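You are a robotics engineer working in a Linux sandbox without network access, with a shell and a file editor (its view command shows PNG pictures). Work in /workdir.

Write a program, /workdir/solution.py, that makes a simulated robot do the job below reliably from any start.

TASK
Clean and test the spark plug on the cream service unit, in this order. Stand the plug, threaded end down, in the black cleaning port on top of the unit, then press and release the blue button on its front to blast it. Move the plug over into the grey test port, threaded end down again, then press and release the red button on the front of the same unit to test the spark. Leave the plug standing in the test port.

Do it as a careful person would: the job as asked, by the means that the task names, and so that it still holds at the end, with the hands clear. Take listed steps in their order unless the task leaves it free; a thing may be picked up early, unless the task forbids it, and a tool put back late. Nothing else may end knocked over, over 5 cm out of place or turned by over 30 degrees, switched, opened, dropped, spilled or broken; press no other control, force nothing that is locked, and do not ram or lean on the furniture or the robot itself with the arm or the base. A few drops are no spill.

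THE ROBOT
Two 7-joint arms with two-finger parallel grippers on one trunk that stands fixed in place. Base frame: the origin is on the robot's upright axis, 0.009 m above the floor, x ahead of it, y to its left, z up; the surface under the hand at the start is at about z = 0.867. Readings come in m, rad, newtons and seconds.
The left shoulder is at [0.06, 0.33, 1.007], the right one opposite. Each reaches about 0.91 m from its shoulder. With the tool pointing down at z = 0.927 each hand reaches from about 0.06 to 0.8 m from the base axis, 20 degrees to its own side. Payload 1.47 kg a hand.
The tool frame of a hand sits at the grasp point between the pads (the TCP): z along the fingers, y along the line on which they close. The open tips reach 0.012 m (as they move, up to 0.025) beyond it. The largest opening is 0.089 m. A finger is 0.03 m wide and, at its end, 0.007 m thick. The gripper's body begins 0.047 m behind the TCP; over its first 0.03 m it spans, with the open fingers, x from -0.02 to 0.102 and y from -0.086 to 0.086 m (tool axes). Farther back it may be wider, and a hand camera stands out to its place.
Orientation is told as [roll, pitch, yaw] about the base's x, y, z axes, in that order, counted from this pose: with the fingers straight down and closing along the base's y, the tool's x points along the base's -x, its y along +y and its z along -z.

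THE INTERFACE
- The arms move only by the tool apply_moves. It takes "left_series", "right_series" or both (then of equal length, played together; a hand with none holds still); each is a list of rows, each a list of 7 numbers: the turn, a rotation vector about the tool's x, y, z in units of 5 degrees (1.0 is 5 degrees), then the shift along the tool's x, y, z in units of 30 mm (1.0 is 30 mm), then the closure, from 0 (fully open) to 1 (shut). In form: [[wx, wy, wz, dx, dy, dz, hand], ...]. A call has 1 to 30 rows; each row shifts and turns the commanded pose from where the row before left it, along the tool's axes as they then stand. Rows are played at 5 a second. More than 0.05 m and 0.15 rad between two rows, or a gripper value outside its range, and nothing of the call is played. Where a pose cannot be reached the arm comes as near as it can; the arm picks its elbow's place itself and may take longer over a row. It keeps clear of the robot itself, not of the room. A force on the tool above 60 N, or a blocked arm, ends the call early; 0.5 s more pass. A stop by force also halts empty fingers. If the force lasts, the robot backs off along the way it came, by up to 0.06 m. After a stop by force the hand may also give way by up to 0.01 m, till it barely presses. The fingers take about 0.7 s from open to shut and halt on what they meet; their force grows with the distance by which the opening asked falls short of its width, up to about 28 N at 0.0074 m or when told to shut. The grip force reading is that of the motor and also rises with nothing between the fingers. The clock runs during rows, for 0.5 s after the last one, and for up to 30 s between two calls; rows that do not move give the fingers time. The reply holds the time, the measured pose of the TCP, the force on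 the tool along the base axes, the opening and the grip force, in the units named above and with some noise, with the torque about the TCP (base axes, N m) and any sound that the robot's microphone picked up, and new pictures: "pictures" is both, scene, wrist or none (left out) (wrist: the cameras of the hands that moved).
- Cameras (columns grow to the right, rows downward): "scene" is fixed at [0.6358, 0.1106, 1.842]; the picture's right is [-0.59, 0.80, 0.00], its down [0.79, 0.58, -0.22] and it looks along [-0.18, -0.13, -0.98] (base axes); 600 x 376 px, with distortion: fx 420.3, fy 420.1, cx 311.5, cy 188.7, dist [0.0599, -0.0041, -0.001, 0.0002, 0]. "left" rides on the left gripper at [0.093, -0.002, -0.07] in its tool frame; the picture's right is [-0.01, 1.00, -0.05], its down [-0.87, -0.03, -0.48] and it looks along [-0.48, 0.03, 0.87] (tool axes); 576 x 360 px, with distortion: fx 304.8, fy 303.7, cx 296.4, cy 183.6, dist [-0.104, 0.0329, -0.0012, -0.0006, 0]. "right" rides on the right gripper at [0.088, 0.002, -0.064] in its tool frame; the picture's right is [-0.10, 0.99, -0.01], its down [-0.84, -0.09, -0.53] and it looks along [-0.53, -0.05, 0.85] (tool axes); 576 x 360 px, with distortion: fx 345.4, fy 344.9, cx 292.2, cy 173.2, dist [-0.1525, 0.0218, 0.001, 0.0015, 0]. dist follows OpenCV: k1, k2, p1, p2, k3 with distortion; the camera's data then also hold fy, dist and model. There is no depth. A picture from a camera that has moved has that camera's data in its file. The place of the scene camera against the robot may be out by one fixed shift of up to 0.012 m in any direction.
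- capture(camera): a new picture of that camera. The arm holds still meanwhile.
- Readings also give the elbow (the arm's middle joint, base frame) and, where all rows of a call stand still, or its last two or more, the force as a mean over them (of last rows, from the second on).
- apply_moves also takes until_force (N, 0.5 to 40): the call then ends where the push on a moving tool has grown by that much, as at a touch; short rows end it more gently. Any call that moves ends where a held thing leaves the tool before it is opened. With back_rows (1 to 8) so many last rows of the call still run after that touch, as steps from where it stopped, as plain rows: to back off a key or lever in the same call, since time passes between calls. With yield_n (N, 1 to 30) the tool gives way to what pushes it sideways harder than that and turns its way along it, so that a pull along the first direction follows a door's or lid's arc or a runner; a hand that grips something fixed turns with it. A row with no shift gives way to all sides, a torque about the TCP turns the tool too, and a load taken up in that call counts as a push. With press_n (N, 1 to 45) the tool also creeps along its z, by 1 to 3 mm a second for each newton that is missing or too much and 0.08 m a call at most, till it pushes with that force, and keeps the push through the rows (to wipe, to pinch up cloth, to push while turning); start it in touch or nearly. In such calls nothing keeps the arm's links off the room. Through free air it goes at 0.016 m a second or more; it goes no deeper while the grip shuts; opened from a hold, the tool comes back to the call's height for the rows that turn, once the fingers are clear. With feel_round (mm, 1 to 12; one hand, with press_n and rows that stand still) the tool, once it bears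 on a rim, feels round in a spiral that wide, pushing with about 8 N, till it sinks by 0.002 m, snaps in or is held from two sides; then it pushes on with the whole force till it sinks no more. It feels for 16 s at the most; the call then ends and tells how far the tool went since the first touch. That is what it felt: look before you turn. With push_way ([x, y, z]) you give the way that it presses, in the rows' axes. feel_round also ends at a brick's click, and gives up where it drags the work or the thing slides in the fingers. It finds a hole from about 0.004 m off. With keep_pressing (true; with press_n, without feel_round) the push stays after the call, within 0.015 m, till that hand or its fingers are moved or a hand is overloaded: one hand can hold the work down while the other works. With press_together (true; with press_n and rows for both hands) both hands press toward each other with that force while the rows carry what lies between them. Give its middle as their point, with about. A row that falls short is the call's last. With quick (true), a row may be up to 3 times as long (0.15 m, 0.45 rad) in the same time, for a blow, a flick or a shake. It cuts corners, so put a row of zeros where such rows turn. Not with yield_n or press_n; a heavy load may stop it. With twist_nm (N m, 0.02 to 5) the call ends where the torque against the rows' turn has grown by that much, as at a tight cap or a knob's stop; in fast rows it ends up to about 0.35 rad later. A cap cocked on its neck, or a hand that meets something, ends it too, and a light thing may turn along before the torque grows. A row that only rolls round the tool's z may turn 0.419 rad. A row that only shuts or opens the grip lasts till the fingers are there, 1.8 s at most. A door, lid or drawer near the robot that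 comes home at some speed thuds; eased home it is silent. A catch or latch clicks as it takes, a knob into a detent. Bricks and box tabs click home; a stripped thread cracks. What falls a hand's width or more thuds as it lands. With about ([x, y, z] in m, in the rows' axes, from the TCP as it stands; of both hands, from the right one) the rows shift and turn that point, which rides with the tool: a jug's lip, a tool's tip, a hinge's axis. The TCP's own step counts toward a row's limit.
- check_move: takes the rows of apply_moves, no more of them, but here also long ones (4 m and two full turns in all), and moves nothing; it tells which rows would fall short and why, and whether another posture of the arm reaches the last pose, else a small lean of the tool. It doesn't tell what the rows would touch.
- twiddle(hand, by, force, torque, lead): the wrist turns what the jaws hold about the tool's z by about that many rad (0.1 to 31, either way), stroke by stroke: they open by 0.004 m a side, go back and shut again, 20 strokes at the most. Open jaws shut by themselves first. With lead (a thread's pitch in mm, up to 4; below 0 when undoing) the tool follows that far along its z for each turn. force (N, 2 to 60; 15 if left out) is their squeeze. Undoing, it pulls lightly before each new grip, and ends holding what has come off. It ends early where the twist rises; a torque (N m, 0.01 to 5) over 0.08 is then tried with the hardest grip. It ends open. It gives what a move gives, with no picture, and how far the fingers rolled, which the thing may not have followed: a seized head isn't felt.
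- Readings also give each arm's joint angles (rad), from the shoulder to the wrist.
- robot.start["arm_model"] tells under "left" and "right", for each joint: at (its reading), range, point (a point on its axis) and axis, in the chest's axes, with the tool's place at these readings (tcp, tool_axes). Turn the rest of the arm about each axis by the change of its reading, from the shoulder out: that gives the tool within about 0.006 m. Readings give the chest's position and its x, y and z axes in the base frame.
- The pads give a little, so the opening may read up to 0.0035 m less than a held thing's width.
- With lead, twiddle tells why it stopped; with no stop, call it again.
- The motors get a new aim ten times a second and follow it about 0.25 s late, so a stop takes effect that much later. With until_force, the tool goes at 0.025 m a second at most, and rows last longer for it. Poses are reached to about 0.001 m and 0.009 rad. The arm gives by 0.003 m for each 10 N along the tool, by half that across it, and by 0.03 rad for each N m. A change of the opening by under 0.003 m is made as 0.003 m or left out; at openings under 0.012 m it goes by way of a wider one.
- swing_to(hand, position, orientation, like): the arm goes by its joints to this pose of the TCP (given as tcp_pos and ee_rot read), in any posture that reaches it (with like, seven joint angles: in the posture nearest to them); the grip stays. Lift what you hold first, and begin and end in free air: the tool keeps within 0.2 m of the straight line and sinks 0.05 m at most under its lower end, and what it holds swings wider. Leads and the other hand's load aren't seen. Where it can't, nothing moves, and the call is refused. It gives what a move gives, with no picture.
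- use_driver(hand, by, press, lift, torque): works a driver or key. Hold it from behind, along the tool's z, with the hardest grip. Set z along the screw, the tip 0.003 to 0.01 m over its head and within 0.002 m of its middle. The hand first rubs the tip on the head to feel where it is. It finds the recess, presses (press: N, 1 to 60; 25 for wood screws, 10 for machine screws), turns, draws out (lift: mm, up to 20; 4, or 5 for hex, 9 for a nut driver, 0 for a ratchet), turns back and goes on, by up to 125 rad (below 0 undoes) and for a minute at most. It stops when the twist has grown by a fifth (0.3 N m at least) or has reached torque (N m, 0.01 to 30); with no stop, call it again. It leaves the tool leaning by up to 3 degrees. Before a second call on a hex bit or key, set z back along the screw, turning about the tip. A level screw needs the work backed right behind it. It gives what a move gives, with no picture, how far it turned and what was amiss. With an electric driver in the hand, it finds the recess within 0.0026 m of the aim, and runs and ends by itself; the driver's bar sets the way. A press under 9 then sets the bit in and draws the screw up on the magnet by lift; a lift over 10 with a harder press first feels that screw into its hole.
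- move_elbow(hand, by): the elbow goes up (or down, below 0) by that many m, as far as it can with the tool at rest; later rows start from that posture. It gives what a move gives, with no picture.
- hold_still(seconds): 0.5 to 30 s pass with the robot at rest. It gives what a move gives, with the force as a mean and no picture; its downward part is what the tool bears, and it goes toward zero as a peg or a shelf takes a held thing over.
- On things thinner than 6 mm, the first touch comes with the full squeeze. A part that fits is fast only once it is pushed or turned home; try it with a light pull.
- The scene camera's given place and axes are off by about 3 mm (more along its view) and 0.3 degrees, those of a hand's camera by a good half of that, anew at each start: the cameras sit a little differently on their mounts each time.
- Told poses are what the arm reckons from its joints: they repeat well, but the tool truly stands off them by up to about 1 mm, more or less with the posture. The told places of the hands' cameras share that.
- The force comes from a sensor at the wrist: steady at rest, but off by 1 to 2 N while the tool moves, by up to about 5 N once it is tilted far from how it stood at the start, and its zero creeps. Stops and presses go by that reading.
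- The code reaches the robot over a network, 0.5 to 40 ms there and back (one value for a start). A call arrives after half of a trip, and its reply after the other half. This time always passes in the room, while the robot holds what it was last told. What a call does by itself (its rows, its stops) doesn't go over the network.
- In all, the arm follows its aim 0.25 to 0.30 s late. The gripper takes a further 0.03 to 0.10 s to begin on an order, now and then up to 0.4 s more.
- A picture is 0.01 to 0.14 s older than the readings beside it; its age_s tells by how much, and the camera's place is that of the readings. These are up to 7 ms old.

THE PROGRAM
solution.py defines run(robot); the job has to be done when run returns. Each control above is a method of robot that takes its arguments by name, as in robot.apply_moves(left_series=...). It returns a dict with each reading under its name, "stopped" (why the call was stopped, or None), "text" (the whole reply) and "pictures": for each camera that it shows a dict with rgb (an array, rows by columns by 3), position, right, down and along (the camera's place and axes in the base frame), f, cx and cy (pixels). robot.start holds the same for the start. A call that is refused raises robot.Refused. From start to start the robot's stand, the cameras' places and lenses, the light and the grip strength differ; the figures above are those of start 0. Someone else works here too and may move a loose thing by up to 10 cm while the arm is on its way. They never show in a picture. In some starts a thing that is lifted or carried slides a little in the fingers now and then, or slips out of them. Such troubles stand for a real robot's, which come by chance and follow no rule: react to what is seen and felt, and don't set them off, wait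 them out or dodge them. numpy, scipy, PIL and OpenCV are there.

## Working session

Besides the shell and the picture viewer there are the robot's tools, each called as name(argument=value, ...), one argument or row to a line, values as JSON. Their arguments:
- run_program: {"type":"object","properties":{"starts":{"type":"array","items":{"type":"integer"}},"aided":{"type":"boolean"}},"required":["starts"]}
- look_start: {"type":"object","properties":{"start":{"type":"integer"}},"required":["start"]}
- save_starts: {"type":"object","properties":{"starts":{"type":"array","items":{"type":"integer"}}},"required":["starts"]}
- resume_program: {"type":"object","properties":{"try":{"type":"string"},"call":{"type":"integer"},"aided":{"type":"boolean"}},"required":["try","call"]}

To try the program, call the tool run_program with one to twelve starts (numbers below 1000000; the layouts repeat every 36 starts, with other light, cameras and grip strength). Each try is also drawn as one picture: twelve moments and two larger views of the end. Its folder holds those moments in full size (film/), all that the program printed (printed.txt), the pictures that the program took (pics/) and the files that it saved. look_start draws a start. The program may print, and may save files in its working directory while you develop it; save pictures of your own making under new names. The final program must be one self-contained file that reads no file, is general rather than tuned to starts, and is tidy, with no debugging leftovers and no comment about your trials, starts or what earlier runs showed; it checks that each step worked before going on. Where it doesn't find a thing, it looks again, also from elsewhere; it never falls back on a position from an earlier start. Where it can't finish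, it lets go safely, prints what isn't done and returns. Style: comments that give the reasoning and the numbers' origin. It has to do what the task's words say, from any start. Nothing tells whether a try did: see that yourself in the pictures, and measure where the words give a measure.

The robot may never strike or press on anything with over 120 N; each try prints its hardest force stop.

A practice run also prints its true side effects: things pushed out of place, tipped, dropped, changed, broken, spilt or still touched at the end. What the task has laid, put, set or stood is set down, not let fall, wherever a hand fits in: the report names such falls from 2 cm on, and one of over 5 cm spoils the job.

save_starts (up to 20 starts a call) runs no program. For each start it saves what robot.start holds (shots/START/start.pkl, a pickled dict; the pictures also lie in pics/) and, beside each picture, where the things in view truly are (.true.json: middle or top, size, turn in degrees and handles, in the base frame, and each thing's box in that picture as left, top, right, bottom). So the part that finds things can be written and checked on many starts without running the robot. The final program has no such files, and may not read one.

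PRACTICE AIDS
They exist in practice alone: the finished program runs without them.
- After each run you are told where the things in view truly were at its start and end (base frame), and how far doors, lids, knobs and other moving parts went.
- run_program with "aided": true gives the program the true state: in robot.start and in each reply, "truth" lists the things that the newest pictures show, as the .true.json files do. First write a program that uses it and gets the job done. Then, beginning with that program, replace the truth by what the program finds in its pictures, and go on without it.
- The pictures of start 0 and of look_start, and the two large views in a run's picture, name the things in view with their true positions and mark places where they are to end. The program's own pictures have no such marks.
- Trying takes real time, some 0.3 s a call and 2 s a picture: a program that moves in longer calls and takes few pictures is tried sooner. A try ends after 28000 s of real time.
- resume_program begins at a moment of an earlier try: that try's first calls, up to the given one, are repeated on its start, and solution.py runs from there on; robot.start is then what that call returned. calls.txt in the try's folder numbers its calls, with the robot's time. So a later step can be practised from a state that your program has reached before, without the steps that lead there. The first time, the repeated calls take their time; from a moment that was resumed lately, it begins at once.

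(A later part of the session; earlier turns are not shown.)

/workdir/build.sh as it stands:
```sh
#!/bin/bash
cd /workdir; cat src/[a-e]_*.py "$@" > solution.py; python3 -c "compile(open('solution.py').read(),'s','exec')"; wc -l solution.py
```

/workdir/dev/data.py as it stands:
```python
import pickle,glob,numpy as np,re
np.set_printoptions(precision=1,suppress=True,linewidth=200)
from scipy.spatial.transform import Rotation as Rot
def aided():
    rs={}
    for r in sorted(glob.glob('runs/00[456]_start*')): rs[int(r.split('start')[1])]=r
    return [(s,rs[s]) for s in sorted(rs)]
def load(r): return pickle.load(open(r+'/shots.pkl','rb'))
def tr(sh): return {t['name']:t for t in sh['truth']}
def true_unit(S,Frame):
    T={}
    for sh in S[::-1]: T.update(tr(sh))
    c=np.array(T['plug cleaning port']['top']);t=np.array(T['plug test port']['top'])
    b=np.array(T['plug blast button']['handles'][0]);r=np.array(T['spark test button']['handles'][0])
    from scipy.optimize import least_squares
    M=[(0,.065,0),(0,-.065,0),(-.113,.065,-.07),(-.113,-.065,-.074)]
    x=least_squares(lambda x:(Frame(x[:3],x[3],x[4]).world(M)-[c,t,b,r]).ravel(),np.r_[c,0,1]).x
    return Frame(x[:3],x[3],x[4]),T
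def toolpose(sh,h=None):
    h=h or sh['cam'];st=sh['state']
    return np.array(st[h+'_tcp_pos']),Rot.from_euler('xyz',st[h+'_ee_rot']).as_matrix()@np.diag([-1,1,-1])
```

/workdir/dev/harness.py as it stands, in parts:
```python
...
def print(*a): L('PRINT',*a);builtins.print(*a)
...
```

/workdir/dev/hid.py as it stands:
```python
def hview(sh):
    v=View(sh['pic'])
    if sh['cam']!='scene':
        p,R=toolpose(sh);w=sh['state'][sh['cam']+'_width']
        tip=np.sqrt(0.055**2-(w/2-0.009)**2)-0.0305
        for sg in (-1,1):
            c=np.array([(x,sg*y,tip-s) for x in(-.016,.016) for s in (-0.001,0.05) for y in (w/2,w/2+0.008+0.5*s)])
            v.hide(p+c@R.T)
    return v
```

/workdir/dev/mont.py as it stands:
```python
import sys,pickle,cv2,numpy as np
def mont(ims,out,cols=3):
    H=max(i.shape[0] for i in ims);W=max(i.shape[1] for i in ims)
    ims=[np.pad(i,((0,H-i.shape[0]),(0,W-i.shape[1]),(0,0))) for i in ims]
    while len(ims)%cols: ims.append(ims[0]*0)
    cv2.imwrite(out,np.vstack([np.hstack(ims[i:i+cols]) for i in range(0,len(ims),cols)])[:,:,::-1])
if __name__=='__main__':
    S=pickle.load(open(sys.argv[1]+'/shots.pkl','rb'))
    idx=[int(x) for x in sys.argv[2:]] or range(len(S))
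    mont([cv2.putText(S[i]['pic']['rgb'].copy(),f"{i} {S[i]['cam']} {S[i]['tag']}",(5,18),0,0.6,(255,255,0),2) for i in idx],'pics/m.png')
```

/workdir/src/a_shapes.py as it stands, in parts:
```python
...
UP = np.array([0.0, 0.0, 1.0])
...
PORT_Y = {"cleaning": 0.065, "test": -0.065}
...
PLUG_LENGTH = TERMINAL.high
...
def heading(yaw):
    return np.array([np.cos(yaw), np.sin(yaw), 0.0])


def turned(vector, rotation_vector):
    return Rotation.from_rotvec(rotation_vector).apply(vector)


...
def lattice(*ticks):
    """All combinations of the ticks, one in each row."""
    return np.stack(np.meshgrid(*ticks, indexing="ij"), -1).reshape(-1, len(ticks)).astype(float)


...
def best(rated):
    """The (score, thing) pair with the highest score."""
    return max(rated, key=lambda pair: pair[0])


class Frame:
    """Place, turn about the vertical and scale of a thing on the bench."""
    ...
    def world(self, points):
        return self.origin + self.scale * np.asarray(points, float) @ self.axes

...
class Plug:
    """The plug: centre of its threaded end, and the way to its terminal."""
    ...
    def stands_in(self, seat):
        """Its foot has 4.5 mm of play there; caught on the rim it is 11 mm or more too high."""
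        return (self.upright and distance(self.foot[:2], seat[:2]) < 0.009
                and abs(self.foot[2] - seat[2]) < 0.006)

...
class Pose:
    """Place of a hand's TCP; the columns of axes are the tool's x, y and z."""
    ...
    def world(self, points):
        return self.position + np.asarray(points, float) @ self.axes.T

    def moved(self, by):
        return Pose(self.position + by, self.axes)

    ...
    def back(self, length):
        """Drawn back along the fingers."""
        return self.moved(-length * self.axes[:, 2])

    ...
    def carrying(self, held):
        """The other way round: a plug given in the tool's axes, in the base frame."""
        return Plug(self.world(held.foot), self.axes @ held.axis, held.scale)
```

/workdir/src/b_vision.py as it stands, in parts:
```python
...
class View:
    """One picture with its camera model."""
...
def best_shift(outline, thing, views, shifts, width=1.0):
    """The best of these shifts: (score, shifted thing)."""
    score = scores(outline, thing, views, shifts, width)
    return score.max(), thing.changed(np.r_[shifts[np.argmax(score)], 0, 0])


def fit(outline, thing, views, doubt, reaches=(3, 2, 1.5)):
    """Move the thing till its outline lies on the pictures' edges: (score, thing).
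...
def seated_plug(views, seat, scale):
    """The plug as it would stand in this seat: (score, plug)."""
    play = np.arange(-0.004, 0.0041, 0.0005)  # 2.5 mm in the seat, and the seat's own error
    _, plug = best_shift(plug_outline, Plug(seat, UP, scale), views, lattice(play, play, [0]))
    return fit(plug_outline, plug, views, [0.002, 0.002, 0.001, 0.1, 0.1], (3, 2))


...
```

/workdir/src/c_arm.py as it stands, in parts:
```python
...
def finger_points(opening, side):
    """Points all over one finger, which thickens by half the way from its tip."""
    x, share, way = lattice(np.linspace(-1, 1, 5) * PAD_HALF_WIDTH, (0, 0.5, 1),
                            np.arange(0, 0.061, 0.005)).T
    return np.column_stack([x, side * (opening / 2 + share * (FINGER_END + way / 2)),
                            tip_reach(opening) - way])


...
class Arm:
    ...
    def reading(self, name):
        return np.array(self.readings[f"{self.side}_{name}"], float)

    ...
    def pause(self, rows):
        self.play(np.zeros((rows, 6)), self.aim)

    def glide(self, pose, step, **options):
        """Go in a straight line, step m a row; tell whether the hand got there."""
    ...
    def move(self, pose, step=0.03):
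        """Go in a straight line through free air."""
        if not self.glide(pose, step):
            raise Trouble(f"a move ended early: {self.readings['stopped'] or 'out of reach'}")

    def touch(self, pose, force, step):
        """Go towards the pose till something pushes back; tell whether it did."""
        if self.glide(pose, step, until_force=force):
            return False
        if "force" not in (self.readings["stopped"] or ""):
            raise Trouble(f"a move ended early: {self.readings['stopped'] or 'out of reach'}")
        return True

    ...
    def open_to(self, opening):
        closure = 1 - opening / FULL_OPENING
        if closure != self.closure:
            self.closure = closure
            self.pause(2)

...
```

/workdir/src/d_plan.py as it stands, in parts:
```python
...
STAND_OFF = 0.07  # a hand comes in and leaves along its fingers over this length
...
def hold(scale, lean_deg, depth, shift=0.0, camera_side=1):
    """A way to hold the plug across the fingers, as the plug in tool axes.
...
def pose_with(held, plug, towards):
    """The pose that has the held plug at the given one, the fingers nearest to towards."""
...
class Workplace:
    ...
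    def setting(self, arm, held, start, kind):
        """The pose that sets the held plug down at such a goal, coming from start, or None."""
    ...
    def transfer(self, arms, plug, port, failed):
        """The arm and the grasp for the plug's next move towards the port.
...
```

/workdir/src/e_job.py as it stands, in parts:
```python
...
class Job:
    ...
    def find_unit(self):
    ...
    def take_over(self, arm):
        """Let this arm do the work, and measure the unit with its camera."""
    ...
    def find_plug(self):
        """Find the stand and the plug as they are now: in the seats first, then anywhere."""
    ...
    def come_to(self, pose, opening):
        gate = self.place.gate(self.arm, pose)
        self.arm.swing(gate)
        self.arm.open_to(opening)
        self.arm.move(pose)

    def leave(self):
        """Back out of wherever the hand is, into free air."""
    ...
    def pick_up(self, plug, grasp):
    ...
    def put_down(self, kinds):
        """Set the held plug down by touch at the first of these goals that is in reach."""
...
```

```bash
cd /workdir && python3 - <<'EOF'
import pickle
S=pickle.load(open('runs/009_start0/shots.pkl','rb'))
for i in (19,28,37):
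    print([t for t in S[i]['truth'] if t['name']=='used spark plug'])
EOF
grep -h 'LOOSE_PLUG' runs/009_start*/log.txt | cut -c1-150 | uniq | head -30; grep -h HELD_PLUG runs/010*/log.txt | cut -c1-100
```

```text
[{'name': 'used spark plug', 'centre': [0.555, -0.047, 0.875], 'size': [0.019, 0.016, 0.078], 'yaw': -13.0, 'tilt': 90, 'foot_top_z': [0.863, 0.888]}]
[{'name': 'used spark plug', 'centre': [0.442, 0.042, 0.875], 'size': [0.019, 0.016, 0.078], 'yaw': -177.0, 'tilt': 90, 'foot_top_z': [0.863, 0.888]}]
[{'name': 'used spark plug', 'centre': [0.583, 0.015, 0.876], 'size': [0.019, 0.016, 0.078], 'yaw': 102.0, 'tilt': 88, 'foot_top_z': [0.862, 0.89]}]
LOOSE_PLUG 0.680 Plug mid [556.2 -44.4 877.4] axis [-23.6 -97.1   4.4] err [1.2 2.6 2.4] tilt 90 20.9s
LOOSE_PLUG 0.704 Plug mid [443.6  43.1 876. ] axis [-5.8 99.7  5.7] err [1.6 1.1 1. ] tilt 90 18.3s
LOOSE_PLUG 0.661 Plug mid [584.6  16.1 876.6] axis [-95.7 -28.3   5.6] err [1.6 1.1 0.6] tilt 88 22.7s
LOOSE_PLUG 0.667 Plug mid [584.6  16.4 876.8] axis [-95.8 -28.    5.6] err [1.6 1.4 0.8] tilt 88 20.8s
LOOSE_PLUG 0.656 Plug mid [584.5  16.4 876.9] axis [-95.8 -27.9   6.1] err [1.5 1.4 0.9] tilt 88 19.8s
LOOSE_PLUG 0.643 Plug mid [584.7  16.2 876.4] axis [-95.8 -27.9   6.3] err [1.7 1.2 0.4] tilt 88 20.6s
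LOOSE_PLUG 0.667 Plug mid [584.5  16.3 876.9] axis [-95.8 -28.1   5.9] err [1.5 1.3 0.9] tilt 88 21.1s
LOOSE_PLUG 0.656 Plug mid [584.7  16.4 876.4] axis [-95.8 -27.9   5.9] err [1.7 1.4 0.4] tilt 88 19.9s
LOOSE_PLUG 0.649 Plug mid [584.5  16.2 876.7] axis [-95.8 -27.6   7. ] err [1.5 1.2 0.7] tilt 88 20.4s
LOOSE_PLUG 0.644 Plug mid [584.7  16.1 875.6] axis [-95.8 -28.    6. ] err [ 1.7  1.1 -0.4] tilt 88 18.4s
LOOSE_PLUG 0.668 Plug mid [584.5  16.4 877.1] axis [-95.9 -27.9   5.5] err [1.5 1.4 1.1] tilt 88 22.7s
LOOSE_PLUG 0.661 Plug mid [584.7  16.3 876.5] axis [-95.9 -27.9   5.6] err [1.7 1.3 0.5] tilt 88 21.9s
LOOSE_PLUG 0.627 Plug mid [748.3  -3.6 980.6] axis [-10.4  -0.5  99.5] err [ 0.3  0.4 -1.4] tilt 0 20.3s
LOOSE_PLUG 0.786 Plug mid [739.4  16.5 953. ] axis [60.2 79.8  0.4] err [-0.6  0.5  1. ] tilt 90 18.3s
LOOSE_PLUG 0.655 Plug mid [513.6 -23.9 850.8] axis [-18.3  95.5 -23.4] err [ 0.6 -1.9  0.8] tilt 90 18.9s
LOOSE_PLUG 0.644 Plug mid [518.  -25.1 856. ] axis [-29.2  90.3 -31.4] err [ 2.  -4.1  6. ] tilt 90 18.3s
LOOSE_PLUG 0.583 Plug mid [516.3 -19.7 869.9] axis [ 13.   73.8 -66.2] err [-0.7  1.3 19.9] tilt 90 18.7s
LOOSE_PLUG 0.653 Plug mid [516.7 -23.3 850.6] axis [  9.4  97.1 -22.2] err [-0.3 -2.3  0.6] tilt 90 19.8s
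LOOSE_PLUG 0.512 Plug mid [712.1 291.8 878.8] axis [ 26.4  93.7 -22.7] err [193.1 311.8  28.8] tilt 90 20.0s
LOOSE_PLUG 0.519 Plug mid [712.1 290.5 880.3] axis [ 25.2  92.6 -28.1] err [193.1 310.5  30.3] tilt 90 19.8s
LOOSE_PLUG 0.483 Plug mid [712.1 290.5 880. ] axis [ 31.6  89.9 -30.4] err [193.1 310.5  30. ] tilt 90 20.7s
LOOSE_PLUG 0.549 Plug mid [707.4 278.1 885.7] axis [ 5.2 99.4  9.6] err [188.4 298.1  35.7] tilt 90 18.8s
LOOSE_PLUG 0.509 Plug mid [ 814.5 -393.6  840.5] axis [ -0.1 -98.1 -19.6] err [ 295.5 -373.6   -9.5] tilt 90 19.0s
LOOSE_PLUG 0.730 Plug mid [746.9  67.6 967.5] axis [-14.2 -99.   -1.6] err [-0.1 -0.4  0.5] tilt 90 19.1s
LOOSE_PLUG 0.719 Plug mid [752.2  67.9 966.4] axis [-31.3 -95.   -1.2] err [ 0.2 -1.1 -0.6] tilt 90 19.4s
LOOSE_PLUG 0.653 Plug mid [ 589.9 -128.   866.4] axis [ 10.9 -99.3   4. ] err [-1.1 -0.  -0.6] tilt 90 21.3s
LOOSE_PLUG 0.525 Plug mid [530.  -22.4 902.9] axis [ -2.3   9.5 -99.5] err [-61.  105.6  35.9] tilt 90 20.8s
LOOSE_PLUG 0.658 Plug mid [ 589.9 -128.2  867.1] axis [ 11.4 -99.3   2. ] err [-1.1 -0.2  0.1] tilt 90 19.7s
LOOSE_PLUG 0.656 Plug mid [ 589.7 -128.   866.9] axis [ 10.6 -99.4   3.5] err [-1.3 -0.  -0.1] tilt 90 20.5s
LOOSE_PLUG 0.660 Plug mid [ 589.8 -127.9  866.5] axis [ 10.9 -99.3   3.7] err [-1.2  0.1 -0.5] tilt 90 19.5s
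HELD_PLUG 0.639 Plug mid [ 892.1  182.3 1138.1] axis [ -0.4  -0.2 100. ]  0.7s
HELD_PLUG 0.658 Plug mid [ 904.    50.5 1138.2] axis [  0.    0.2 100. ]  0.7s
HELD_PLUG 0.530 Plug mid [ 720.4  172.8 1070.1] axis [  0.1   0.1 100. ]  0.7s
HELD_PLUG 0.319 Plug mid [ 733.5   50.5 1058.4] axis [  0.2   0.4 100. ]  0.8s
HELD_PLUG 0.610 Plug mid [ 733.2   49.3 1069. ] axis [  0.3  -0.2 100. ]  0.8s
HELD_PLUG 0.623 Plug mid [ 895.8  113.6 1178.2] axis [  0.1   0.1 100. ]  0.7s
HELD_PLUG 0.667 Plug mid [ 695.    26.6 1065.5] axis [ -0.1   0.1 100. ]  0.8s
HELD_PLUG 0.585 Plug mid [ 891.9  -25.2 1182.4] axis [  0.7  -0.1 100. ]  0.7s
HELD_PLUG 0.631 Plug mid [ 744.4  106.2 1034.5] axis [  0.2   0.1 100. ]  0.8s
HELD_PLUG 0.619 Plug mid [ 754.4   -9.9 1034.3] axis [ -0.   -0.4 100. ]  0.7s
HELD_PLUG 0.416 Plug mid [ 770.3  120.7 1026.2] axis [  0.2  -0.4 100. ]  0.8s
HELD_PLUG 0.542 Plug mid [ 776.3   -4.3 1039.1] axis [ -0.3   0.  100. ]  0.8s
HELD_PLUG 0.625 Plug mid [ 717.5   -2.4 1048.1] axis [ -0.2  -0.1 100. ]  0.8s
HELD_PLUG 0.658 Plug mid [ 706.9 -123.  1048.5] axis [  0.5   0.  100. ]  0.7s
HELD_PLUG 0.650 Plug mid [ 773.1 -649.4 1173.7] axis [  0.1   0.3 100. ]  0.8s
HELD_PLUG 0.686 Plug mid [ 685.4 -758.4 1173.7] axis [ -0.    0.1 100. ]  0.7s
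```

```bash
cd /workdir && grep -A12 -m1 -B3 'SETTING cleaning' runs/010_start3/log.txt | cut -c1-210; echo;  grep -A8 -B3 'HELD_PLUG' runs/010_start14/log.txt | grep -v 'leave\|swing\|pic' | cut -c1-130; grep -A3 -B6 'HELD_PLUG' runs/010_start21/log.txt | grep 'SETT\|HELD'| cut -c1-130; grep -m3 'FIT.*Frame' runs/010_start21/log.txt; python3 - <<'EOF'
import pickle,sys,cv2
sys.path.insert(0,'dev')
from mont import mont
ims=[]
for s in (3,14,21):
    for sh in pickle.load(open(f'runs/010_start{s}/shots.pkl','rb')):
        if sh['tag']=='put_down': ims.append(cv2.putText(cv2.resize(sh['pic']['rgb'][180:360,210:380],None,fx=2.2,fy=2.2,interpolation=cv2.INTER_CUBIC),str(s),(5,18),0,0.6,(255,255,0),2))
mont(ims,'pics/m.png',4)
EOF
```

```text
  apply l pick_up/touch t38.2 [580.   35.5 915.6] F [-0.3  0.5 -0.3] w54.7 q [ 0.5  0.5  0.1  2.4  0.  -1.  -0. ]  
  apply l pick_up t39.6 [579.8  34.4 915.8] F [-0.6 -0.3 -0.2] w10.4 q [ 0.5  0.5  0.1  2.4  0.  -1.  -0. ]  
  apply l pick_up t40.9 [578.9  34.6 965. ] F [-0.4  0.2 -0.4] w9.7 q [ 0.5  0.3  0.1  2.4  0.  -0.8 -0. ]  
SETTING cleaning Pose [ 762.6  120.9 1012.3] z [ 90.2 -26.9 -33.8] x [32.4 -9.6 94.1]  0.0s
  apply l put_down/carry t42.5 [ 579.8   35.1 1062. ] F [-0.5  0.1 -0.9] w9.7 q [ 0.5  0.   0.1  2.4 -0.  -0.6  0. ]  
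  apply l put_down/carry t45.5 [ 762.3  122.7 1061.5] F [-0.2  0.9 -0.9] w9.7 q [ 0.3  0.4 -0.   1.9 -0.  -0.4  0. ]  
 pic 12 left put_down
HELD_PLUG 0.416 Plug mid [ 770.3  120.7 1026.2] axis [  0.2  -0.4 100. ]  0.8s
SETTING cleaning Pose [ 762.6  120.7 1024.8] z [ 90.2 -26.9 -33.8] x [32.4 -9.6 94.1]  0.0s
  apply l put_down t47.2 [ 762.   121.4 1067.2] F [-0.3  0.4 -0.8] w9.7 q [ 0.3  0.4 -0.   1.9 -0.  -0.4  0. ]  
  apply l put_down/touch t51.2 [ 762.2  121.1 1023.9] F [-0.2  0.3  0.2] w9.7 q [ 0.3  0.5 -0.   1.9 -0.  -0.5  0. ]  ["stopped in row 18 (left hand): the force on the tool changed by as much as was asked; the 
  apply l put_down t52.4 [ 762.2  121.  1023.8] F [ 0.   0.3 -0.2] w34.4 q [ 0.3  0.5 -0.   1.9 -0.  -0.5  0. ]  
  apply l put_down/leave t53.7 [ 698.8  139.2 1047.4] F [-0.3  0.3 -0.5] w34.4 q [ 0.3  0.3 -0.   2.2  0.  -0.5  0. ]  
  apply l put_down/leave t55.1 [ 602.6  168.4 1089.9] F [-0.2  0.5 -0.1] w34.4 q [ 0.3 -0.1 -0.   2.5  0.  -0.5 -0. ]  
  swing l find_plug t56.8 [ 500.9   91.7 1138.4] F [-0.9  0.4  0.3] w34.4 q [ 0.  -0.5  0.4  2.5 -0.5  0.2  0.8]  
  apply l find_plug t58.2 [ 501.1   91.2 1138.5] F [-0.5  0.2 -0.1] w88.3 q [ 0.  -0.5  0.4  2.5 -0.5  0.2  0.8]  

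  apply l put_down/carry t41.7 [ 688.2   29.6 1197.9] F [ 0.9  1.1 -0.5] w12.0 q [ 0.5  0.1 -0.   1.9  0.  -0.1 -0. ]  
  apply l put_down/carry t44.5 [ 888.9  115.7 1198.5] F [ 0.9  1.3 -0.3] w12.0 q [ 0.3  0.8 -0.   0.8  0.1  0.3 -0. ]  
HELD_PLUG 0.623 Plug mid [ 895.8  113.6 1178.2] axis [  0.1   0.1 100. ]  0.7s
SETTING cleaning Pose [ 888.9  115.8 1148. ] z [ 90.9 -23.5 -34.4] x [33.3 -8.6 93.9]  0.0s
  apply l put_down t46.2 [ 888.6  116.  1190.4] F [ 0.8  1.3 -0.5] w12.0 q [ 0.3  0.8 -0.   0.9  0.1  0.2 -0. ]  
  apply l put_down/touch t50.2 [ 888.5  116.2 1148.1] F [1.1 1.2 0.1] w12.0 q [ 0.3  0.8 -0.   1.   0.1  0.1 -0.1]  ["stopped in r
  apply l put_down t51.5 [ 889.4  116.2 1148. ] F [0.7 1.4 0. ] w34.7 q [ 0.3  0.8 -0.   1.   0.1  0.1 -0.1]  
  apply l find_plug t57.7 [ 613.    69.9 1268.5] F [0.5 1.3 0. ] w88.8 q [ 0.5 -0.1  0.   1.9 -0.8  0.4  0.9]  
--
  apply l put_down/carry t118.0 [ 686.5   30.3 1196.6] F [ 0.9  1.3 -0.3] w12.5 q [ 0.4  0.1 -0.   1.9 -0.1 -0.1  0.1]  
  apply l put_down/carry t119.8 [ 686.8   30.5 1090.2] F [ 0.8  1.  -0.5] w12.5 q [ 0.5  0.3 -0.1  2.  -0.  -0.4  0.1]  
HELD_PLUG 0.667 Plug mid [ 695.    26.6 1065.5] axis [ -0.1   0.1 100. ]  0.8s
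SETTING stand Pose [ 686.9   30.4 1043.7] z [ 85.3 -40.8 -32.5] x [ 29.3 -14.   94.6]  0.0s
  apply l put_down t122.1 [ 687.3   30.8 1086. ] F [ 0.9  1.2 -0.3] w12.5 q [ 0.5  0.3 -0.1  2.  -0.  -0.4  0.1]  
  apply l put_down/touch t126.5 [ 686.4   30.6 1038.4] F [0.9 1.1 0.7] w12.5 q [ 0.5  0.4 -0.1  2.1 -0.  -0.5  0. ]  ["stopped in 
  apply l put_down t127.6 [ 686.4   30.6 1038.3] F [0.9 1.1 0. ] w34.7 q [ 0.5  0.4 -0.1  2.1 -0.  -0.5  0. ]  
  apply l find_plug t134.1 [ 612.8   70.4 1268.2] F [ 0.7  1.3 -0.1] w88.3 q [ 0.4 -0.1  0.   1.9 -0.8  0.4  0.9]  
--
  apply r put_down/carry t181.1 [ 678.9   20.1 1204.9] F [ 0.1  0.2 -0.4] w12.5 q [ 0.5  0.2  0.1  1.8  0.3 -0.2 -0.3]  
  apply r put_down/carry t184.2 [ 878.1  -30.7 1203.1] F [ 0.   0.4 -0.8] w12.5 q [ 0.4  0.9 -0.1  0.7  0.2  0.2 -0.1]  
HELD_PLUG 0.585 Plug mid [ 891.9  -25.2 1182.4] axis [  0.7  -0.1 100. ]  0.7s
SETTING test Pose [ 878.6  -29.6 1153.7] z [ 90.6  33.3 -26.2] x [24.6  9.  96.5]  0.0s
  apply r put_down t185.8 [ 877.9  -30.7 1196.5] F [ 0.2  0.2 -0.8] w12.5 q [ 0.4  0.9 -0.1  0.7  0.2  0.2 -0.1]  
  apply r put_down/touch t189.9 [ 877.9  -30.6 1152.8] F [0.  0.3 0.2] w12.5 q [ 0.4  0.9 -0.1  0.9  0.2  0.  -0.1]  ["stopped in 
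  apply r put_down t191.0 [ 877.9  -30.6 1152.8] F [0.  0.2 0.1] w34.7 q [ 0.4  0.9 -0.1  0.9  0.2  0.  -0.1]  
  apply r find_plug t197.0 [ 649.9  -74.3 1277.6] F [ 0.  -0.2  0. ] w88.8 q [ 0.3 -0.   0.1  1.7  0.7  0.5 -0.8]  
SETTING cleaning Pose [ 737.   108.9 1005.7] z [ 89.6 -29.3 -33.3] x [ 31.7 -10.3  94.3]  0.0s
HELD_PLUG 0.631 Plug mid [ 744.4  106.2 1034.5] axis [  0.2   0.1 100. ]  0.8s
SETTING cleaning Pose [ 737.   108.9 1004.7] z [ 89.6 -29.3 -33.3] x [ 31.7 -10.3  94.3]  0.0s
SETTING test Pose [ 746.7   -8.4 1006.4] z [ 84.8 -41.8 -32.6] x [ 29.2 -14.4  94.5]  0.0s
HELD_PLUG 0.619 Plug mid [ 754.4   -9.9 1034.3] axis [ -0.   -0.4 100. ]  0.7s
SETTING test Pose [ 746.9   -7.9 1005.9] z [ 84.8 -41.8 -32.6] x [ 29.2 -14.4  94.5]  0.0s
FIT 0.855 Frame [751.8  47.6 943.2] 4.5 0.925  0.1s
FIT 0.836 Frame [749.   47.4 946.7] 4.5 0.913  0.2s
FIT 0.917 Frame [580.7  47.3 882.4] 13.1 0.913  0.1s
```

View /workdir/pics/m.png

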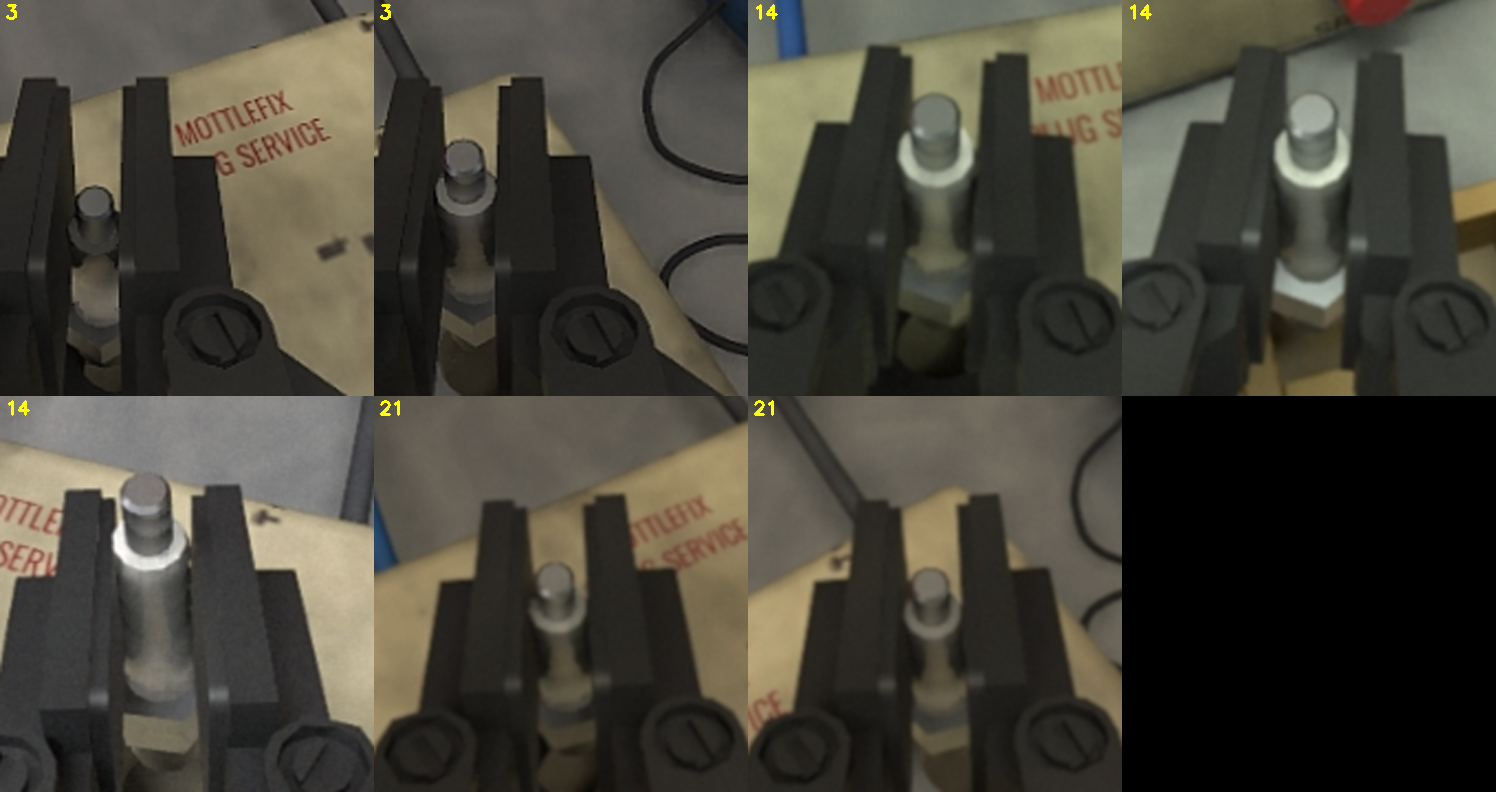

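```bash
cd /workdir && cat > dev/t10.py <<'EOF'
import sys,time,os;sys.path.insert(0,'dev')
from data import *
exec(''.join(open(f).read() for f in sorted(glob.glob('src/[a-c]_*.py')))+open('dev/hid.py').read())
def seated2(views, seat, scale):
    play = np.arange(-0.004, 0.0041, 0.0005)
    _, plug = best_shift(plug_outline, Plug(seat, UP, scale), views, lattice(play, play, [0,0.011*scale]))
    return fit(plug_outline, plug, views, [0.002, 0.002, 0.001, 0.1, 0.1], (3, 2))
for r in sorted(glob.glob('runs/010_start*')):
    S=load(r);cam=S[3]['cam'];P=Pose(*toolpose(S[4]));v=View(S[4]['pic']);t=np.linspace(-.008,.008,21)
    _,p=best_shift(fingers_outline,P,[v],lattice(t,t,t),2);q,p=fit(fingers_outline,p,[v],[.002,.002,.002,0,0],(4,3,2));off=(p.position-P.position)@P.axes
    l=[x for x in open(r+'/log.txt') if x.startswith('FIT') and 'Frame' in x][1];n=[float(x) for x in re.findall(r'-?\d+\.\d*',l)];u=Frame(np.array(n[1:4])/1000,np.radians(n[4]),n[5])
    def V(i):
        v=hview(S[i]);v.position=v.position-toolpose(S[i])[1]@off;return v
    idx=[i for i,s in enumerate(S) if s['tag']=='find_plug' and s['cam']==cam];o=r
    for a,b in zip(idx[2::2],idx[3::2]):
        vs=[V(a),V(b)];q,seat=best((seated_plug(vs,u.world([0,y,0]),u.scale)[0],u.world([0,y,0])) for y in PORT_Y.values())
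        if q<.47: continue
        o+=' |'
        for f in (seated_plug,seated2):
          for dz in (0,-.011):
            q,p=f(vs,seat+dz*UP,u.scale);o+=' %.2f%s'%(q,'S' if p.stands_in(seat+dz*UP) else 'h')
    print(o)
EOF
python3 dev/t10.py
```

```text
runs/010_start1 | 0.68S 0.43S 0.68S 0.69h | 0.65S 0.44S 0.65S 0.65h | 0.65S 0.44S 0.65S 0.67h | 0.57S 0.45S 0.57S 0.57h | 0.61S 0.46S 0.61S 0.60h
runs/010_start13 | 0.60S 0.58S 0.60S 0.60h | 0.57S 0.56S 0.57S 0.57h | 0.61S 0.58h 0.61S 0.59h | 0.53S 0.44S 0.53S 0.56h | 0.52S 0.50S 0.52S 0.52h
runs/010_start14 | 0.64S 0.41S 0.64S 0.64h | 0.62S 0.40S 0.62S 0.62h | 0.62S 0.45S 0.62S 0.62h
runs/010_start21 | 0.62S 0.57S 0.62S 0.62h | 0.60S 0.57S 0.60S 0.60h | 0.61S 0.61S 0.61S 0.62h | 0.57S 0.46S 0.57S 0.57h | 0.58S 0.49S 0.58S 0.58h
runs/010_start3 | 0.65S 0.56S 0.65S 0.66h | 0.68S 0.55S 0.68S 0.69h | 0.70S 0.58S 0.70S 0.70h | 0.57S 0.48S 0.57S 0.59h | 0.60S 0.49S 0.60S 0.61h
runs/010_start7 | 0.60S 0.52S 0.60S 0.60h | 0.62S 0.52S 0.62S 0.62h | 0.59S 0.46S 0.59S 0.60h | 0.64S 0.49S 0.64S 0.64h | 0.64S 0.51S 0.64S 0.64h
runs/010_start9 | 0.60S 0.43S 0.60S 0.59h | 0.61S 0.44S 0.61S 0.62h | 0.63S 0.44S 0.63S 0.62h | 0.65S 0.46S 0.65S 0.62h | 0.64S 0.45S 0.64S 0.64h
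```

```bash
cd /workdir && cat > dev/x3.py <<'EOF'

def _run(robot):
    job=Job(robot);job.find_unit();job.take_over(job.arms[0]);plug=job.find_plug();arm=job.arm;k=plug.scale
    _,g=job.place.transfer([arm],plug,'cleaning',[]);job.pick_up(plug,g)
    _,pose=job.setting(['bench']);axis=pose.carrying(job.held).axis;job.put_down(['bench'])
    T=[(0,18,0,.032,0),(0,18,7,.021,0),(0,18,14,.021,0),(0,18,14,.021,1),(0,0,14,.021,1),(0,18,21,.021,1),(0,0,21,.021,1),(0,0,28,.021,1),(0,40,14,.021,1),(0,55,0,.032,0),(0,-40,0,.032,0),
       (-.028,0,30,.026,1),(-.028,0,30,.026,0),(-.028,0,15,.026,1),(-.016,18,30,.026,1),(-.016,18,15,.026,1),(-.016,40,30,.026,1),(-.028,0,40,.026,1),(-.028,0,0,.032,0)]
    for shift,lean,roll,op,staged in T:
        robot.capture(camera=arm.side);t=SPY.T['used spark plug'];a=heading(np.radians(t['yaw']+90));axis=a*np.sign(a@axis);c=np.array(t['centre'])
        plug=Plug(c-axis*k*PLUG_LENGTH/2,axis,k);ground=c[2]-0.0083*k
        r=np.radians(roll)*np.sign(turned(-UP,0.1*axis)[0])
        pose=pose_with(hold(k,lean,0.0055,shift,1),plug,turned(-UP,r*axis))
        try:
            job.come_to(pose.back(STAND_OFF),op);arm.move(pose.back(0.02));o=''
            def st():
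                P=arm.pose;w=float(arm.reading('width'));pts=np.vstack([P.world(finger_points(w,s)) for s in(-1,1)]);inw=turned(-UP,r*axis)
                return ' [low %.1f depth %.1f w %.1f F %.1f]'%((pts[:,2].min()-ground)*1e3,((pts-c)@inw).max()*1e3,w*1e3,arm.reading('ft_force')[2])
            for w in (op,0.020 if shift else 0.0145)[:1+staged]:
                arm.open_to(w)
                if arm.touch(pose.back(-0.006),3,0.0015): o+=st();arm.move(arm.pose.back(0.0005))
                o+=st()
            arm.open_to(0);o+=' shut'+st();base=arm.pose
            arm.glide(arm.aim.moved(0.012*UP),0.006);arm.pause(10);w1=arm.reading('width')
            builtins.print((shift,lean,roll,op,staged),o,'HELD' if w1>0.005 else 'LOST','%.1f'%(w1*1e3))
            arm.touch(base.moved(-0.002*UP),3,0.003);arm.open_to(0.028 if shift else 0.02);arm.glide(arm.aim.moved(0.02*UP),0.01);job.leave()
        except Trouble as e: builtins.print((shift,lean,roll),e);job.leave()
EOF
./build.sh dev/harness.py dev/x3.py
```

```text
1374 solution.py
```

run_program(
  starts=[3],
  aided=true,
)

```text
start 3: the program crashed; ended at 49 s after 33 calls; force stops 0; side effects: none; picture: runs/013_start3/film.png
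truly, at the start (base frame, m): used spark plug middle [0.587, 0.031, 0.894], turned 114.0 degrees; plug cleaning port top [0.77, 0.119, 0.952], turned -87.0 degrees; plug blast button middle [0.67, 0.114, 0.887], slid to -0.0 (shut 0.0, open 0.005); plug test port top [0.776, -0.003, 0.952], turned -87.0 degrees; spark test button middle [0.676, -0.008, 0.883], slid to -0.0 (shut 0.0, open 0.005); socket middle [0.421, 0.36, 0.863], turned -87.0 degrees; black charging clamp middle [0.596, -0.18, 0.88], turned -47.0 degrees; tail light bulb middle [0.598, -0.145, 0.871], turned -84.0 degrees; spark plug stand middle [0.588, 0.05, 0.867], turned -94.0 degrees
truly, at the end (base frame, m): used spark plug middle [0.542, -0.244, 0.864], turned 175.0 degrees; plug cleaning port top [0.77, 0.119, 0.952], turned -87.0 degrees; plug blast button middle [0.67, 0.114, 0.887], slid to -0.0 (shut 0.0, open 0.005); plug test port top [0.776, -0.003, 0.952], turned -87.0 degrees; spark test button middle [0.676, -0.008, 0.883], slid to -0.0 (shut 0.0, open 0.005); spark plug stand middle [0.588, 0.05, 0.867], turned -94.0 degrees; fuse middle [0.648, -0.088, 0.851], turned -33.0 degrees; tail light bulb middle [0.598, -0.145, 0.871], turned -84.0 degrees; black charging clamp middle [0.596, -0.18, 0.88], turned -47.0 degrees; socket drawer middle [0.484, -0.111, 0.722], slid to 0.0 (shut 0.0, open 0.39); black charging lead middle [0.775, -0.175, 0.853]; motorbike battery middle [0.669, -0.304, 0.907], turned -87.0 degrees
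truly, parts that move: plug blast button slides from 0 (shut) to 5 (open) mm: -0 at the start, -0 to -0 on the way, -0 at the end; spark test button slides from 0 (shut) to 5 (open) mm: -0 at the start, -0 to -0 on the way, -0 at the end; soldering station switch turns from 0 (shut) to 50 (open) degrees: -0 at the start, -0 to -0 on the way, -0 at the end; socket drawer slides from 0 (shut) to 390 (open) mm: 0 at the start, 0 to 0 on the way, 0 at the end
Traceback (most recent call last):
  File "solution.py", line 1346, in run
    try: _run(SPY)
         ~~~~^^^^^
  File "solution.py", line 1353, in _run
    _,pose=job.setting(['bench']);axis=pose.carrying(job.held).axis;job.put_down(['bench'])
                                                                    ~~~~~~~~~~~~^^^^^^^^^^^
  File "solution.py", line 1191, in put_down
    self.carry(pose.moved(LIFT))
    ~~~~~~~~~~^^^^^^^^^^^^^^^^^^
  File "solution.py", line 1183, in carry
    arm.move(stop, 0.02)
    ~~~~~~~~^^^^^^^^^^^^
  File "solution.py", line 758, in move
    raise Trouble(f"a move ended early: {self.readings['stopped'] or 'out of reach'}")
<run_path>.Trouble: a move ended early: stopped in row 7 (left hand): the held thing left the tool; the commanded pose is now the measured one
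```

```bash
cd /workdir && grep 'apply\|swing' runs/013_start3/log.txt | tail -6 | cut -c1-200
```

```text
  apply l pick_up t38.5 [579.2  34.5 916.5] F [-0.2  0.  -0.2] w10.4 q [ 0.5  0.5  0.   2.4  0.  -1.  -0. ]  
  apply l pick_up t39.8 [578.9  34.4 966.2] F [-0.2  0.2 -0.7] w10.4 q [ 0.5  0.3  0.1  2.4  0.  -0.8 -0. ]  
  apply l put_down/carry t42.0 [ 579.1   34.5 1090.6] F [-0.7  0.4 -0.6] w10.4 q [ 0.5 -0.   0.1  2.4  0.  -0.5 -0. ]  
REFUSED swing_to it found no way there; nothing moved
  apply l put_down/carry t46.9 [ 499.8   65.7 1076.4] F [ 0.1  0.1 -0.4] w10.4 q [ 0.1  0.7  0.8  0.9  2.9 -1.5 -0.9]  
  apply l put_down/carry t48.8 [499.6  66.4 948.2] F [ 0.1  0.2 -0.2] w0.0 q [-0.2  0.8  1.1  1.4  2.7 -1.1 -0.7]  ['stopped in row 7 (left hand): the held thing left the tool; the commanded pose is n
```

View /workdir/runs/013_start3/film.png

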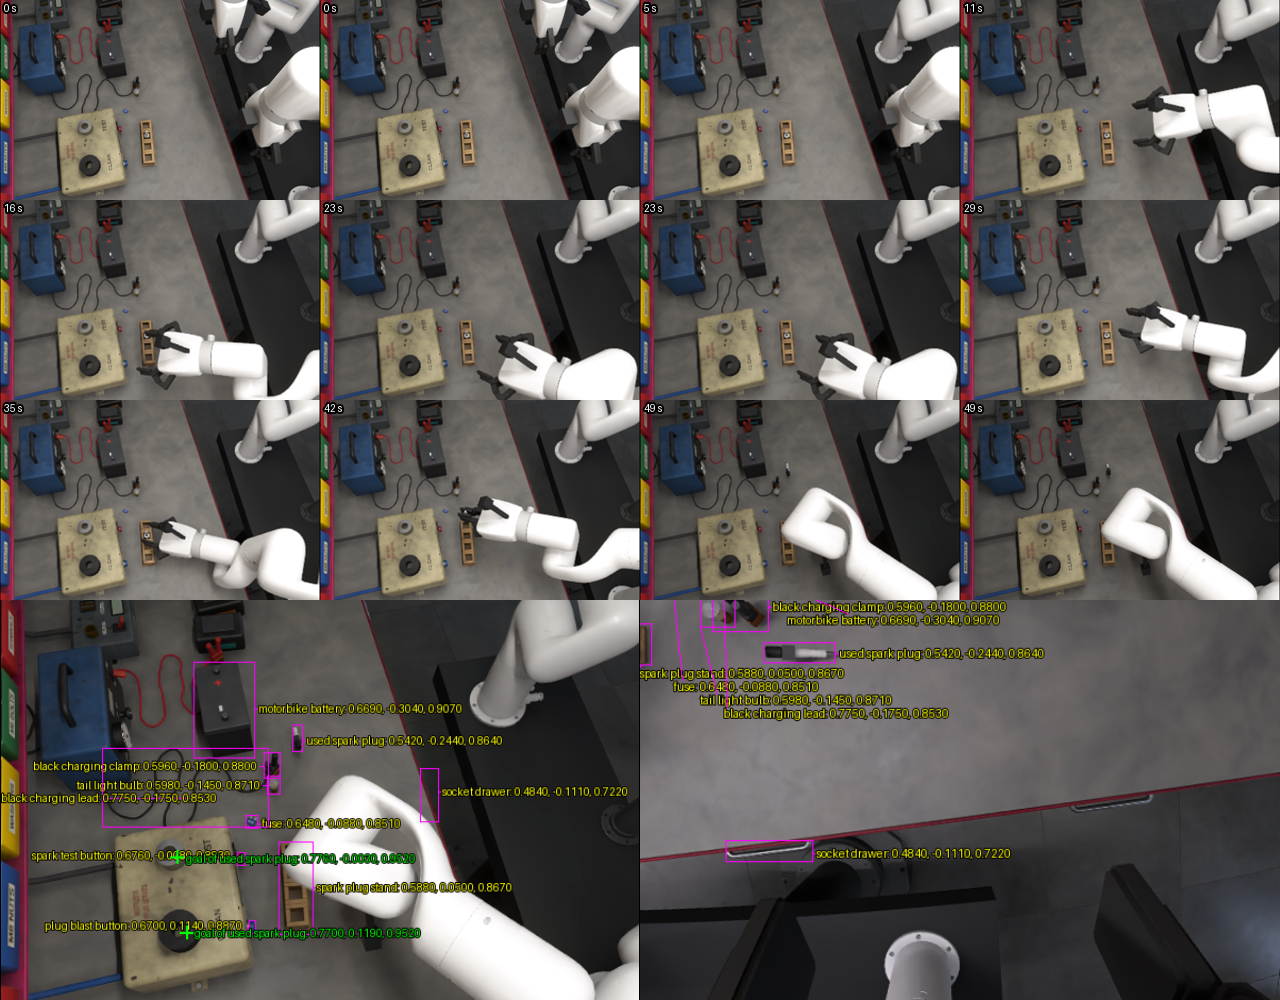

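run_program(
  starts=[7],
  aided=true,
)

```text
start 7: the program ran to its end; ended at 471 s after 347 calls; force stops 0; side effects: none; picture: runs/014_start7/film.png
truly, at the start (base frame, m): used spark plug middle [0.548, -0.074, 0.904], turned -42.0 degrees; plug cleaning port top [0.718, -0.002, 0.962], turned -95.0 degrees; plug blast button middle [0.618, 0.007, 0.896], slid to -0.0 (shut 0.0, open 0.005); plug test port top [0.706, -0.123, 0.962], turned -95.0 degrees; spark test button middle [0.607, -0.114, 0.893], slid to -0.0 (shut 0.0, open 0.005); tail light bulb middle [0.45, -0.203, 0.881], turned -74.0 degrees; fuse middle [0.502, -0.201, 0.861], turned -84.0 degrees; spark plug stand middle [0.544, -0.055, 0.877], turned -79.0 degrees; black charging clamp middle [0.6, -0.282, 0.889], turned -136.0 degrees
truly, at the end (base frame, m): used spark plug middle [0.45, -0.034, 0.867], turned -16.0 degrees; plug cleaning port top [0.718, -0.002, 0.962], turned -95.0 degrees; plug blast button middle [0.618, 0.007, 0.896], slid to -0.0 (shut 0.0, open 0.005); plug test port top [0.706, -0.123, 0.962], turned -95.0 degrees; spark test button middle [0.607, -0.114, 0.893], slid to -0.0 (shut 0.0, open 0.005); spark plug stand middle [0.544, -0.055, 0.877], turned -79.0 degrees; tail light bulb middle [0.45, -0.203, 0.881], turned -74.0 degrees; fuse middle [0.502, -0.201, 0.861], turned -84.0 degrees; black charging clamp middle [0.6, -0.282, 0.889], turned -136.0 degrees; socket drawer middle [0.404, -0.189, 0.733], slid to 0.0 (shut 0.0, open 0.388); soldering iron lead middle [0.723, 0.114, 0.865]; socket middle [0.406, 0.284, 0.872], turned -95.0 degrees; soldering iron middle [0.632, 0.29, 0.895], turned -95.0 degrees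; motorbike battery middle [0.559, -0.405, 0.917], turned -95.0 degrees; soldering iron rest middle [0.629, 0.263, 0.88], turned -95.0 degrees; M8 nut middle [0.45, 0.355, 0.862], turned -95.0 degrees
truly, parts that move: plug blast button slides from 0 (shut) to 5 (open) mm: -0 at the start, -0 to -0 on the way, -0 at the end; spark test button slides from 0 (shut) to 5 (open) mm: -0 at the start, -0 to -0 on the way, -0 at the end; socket drawer slides from 0 (shut) to 388 (open) mm: 0 at the start, 0 to 0 on the way, 0 at the end; soldering station switch turns from 0 (shut) to 50 (open) degrees: -0 at the start, -0 to -0 on the way, -0 at the end
 depth 2.2 w 19.8 F 0.2] [low -0.5 depth 3.4 w 14.1 F 0.8] [low -0.5 depth 3.4 w 14.1 F 0.4] shut [low 0.4 depth 3.4 w 9.6 F 0.1] HELD 9.6
(0, 0, 21, 0.021, 1)  [low -0.6 depth 2.7 w 19.5 F 0.4] [low -0.6 depth 2.6 w 19.5 F 0.3] [low -0.7 depth 3.6 w 14.4 F 0.3] [low -0.7 depth 3.6 w 14.4 F 0.3] shut [low 0.7 depth 2.8 w 10.9 F 0.2] HELD 10.9
(0, 0, 28, 0.021, 1)  [low -0.9 depth 0.9 w 20.5 F 0.3] [low -0.9 depth 0.5 w 20.5 F 0.2] [low -0.7 depth 2.0 w 14.4 F 0.3] [low -0.7 depth 2.0 w 14.4 F 0.2] shut [low 0.3 depth 1.9 w 10.2 F 0.1] HELD 10.2
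(0, 40, 14, 0.021, 1)  [low -0.5 depth 4.3 w 20.5 F 0.4] [low -0.4 depth 4.2 w 20.5 F 0.3] [low -0.7 depth 5.0 w 14.4 F 0.4] [low -0.7 depth 5.0 w 14.4 F 0.3] shut [low -0.0 depth 4.9 w 9.9 F 0.1] HELD 9.9
(0, 55, 0) a move ended early: out of reach
(0, -40, 0, 0.032, 0)  [low -0.1 depth 7.8 w 31.7 F 0.7] [low -0.1 depth 7.8 w 31.7 F 0.5] shut [low 0.1 depth 7.6 w 9.9 F 0.5] HELD 9.9
(-0.028, 0, 30, 0.026, 1)  [low -0.6 depth -1.9 w 25.9 F 0.7] [low -0.6 depth -2.0 w 25.9 F 0.6] [low -0.8 depth 0.1 w 19.5 F 0.8] [low -0.8 depth 0.1 w 19.8 F 0.5] shut [low 0.1 depth 0.1 w 16.0 F 0.2] HELD 16.0
(-0.028, 0, 30, 0.026, 0)  [low -0.7 depth -1.3 w 25.0 F 0.8] [low -0.7 depth -1.3 w 25.0 F 0.6] shut [low 1.5 depth -1.2 w 16.0 F 0.5] HELD 16.0
(-0.028, 0, 15, 0.026, 1)  [low -0.1 depth 3.0 w 25.0 F 0.6] [low -0.1 depth 3.0 w 25.0 F 0.3] [low -0.5 depth 4.1 w 19.8 F 0.7] [low -0.5 depth 4.0 w 19.8 F 0.4] shut [low -0.1 depth 3.9 w 17.6 F 0.6] HELD 17.3
(-0.016, 18, 30, 0.026, 1)  [low -1.0 depth -1.4 w 25.3 F 0.6] [low -1.0 depth -1.4 w 25.3 F 0.4] [low -0.7 depth 0.4 w 19.8 F 0.9] [low -0.7 depth 0.3 w 19.8 F 0.6] shut [low 1.8 depth -0.3 w 9.6 F 0.3] HELD 9.6
(-0.016, 18, 15, 0.026, 1)  [low -0.5 depth 3.4 w 25.3 F 0.6] [low -0.5 depth 3.5 w 25.3 F 0.6] [low -0.2 depth 3.8 w 19.8 F 0.3] [low -0.2 depth 3.8 w 19.8 F 0.3] shut [low 3.2 depth 1.6 w 11.2 F 3.3] HELD 11.2
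(-0.016, 40, 30, 0.026, 1)  [low -0.8 depth -1.2 w 25.0 F 0.4] [low -0.7 depth -1.4 w 25.0 F 0.5] [low -0.7 depth 0.3 w 19.5 F 0.7] [low -0.7 depth 0.2 w 19.5 F 0.8] shut [low 1.8 depth 0.1 w 9.9 F 0.5] HELD 9.9
(-0.028, 0, 40, 0.026, 1)  [low -0.8 depth -6.0 w 27.5 F 0.4] [low -0.8 depth -6.0 w 27.5 F 0.5] [low -0.6 depth -3.0 w 19.5 F 0.4] [low -0.6 depth -3.1 w 19.5 F 0.5] shut [low 5.1 depth -5.4 w 9.6 F 4.7] LOST 0.0
(-0.028, 0, 0, 0.032, 0)  [low 0.1 depth 7.7 w 32.0 F 0.5] [low 0.1 depth 7.7 w 32.0 F 0.4] shut [low 0.0 depth 7.7 w 17.9 F 0.3] HELD 17.9
```

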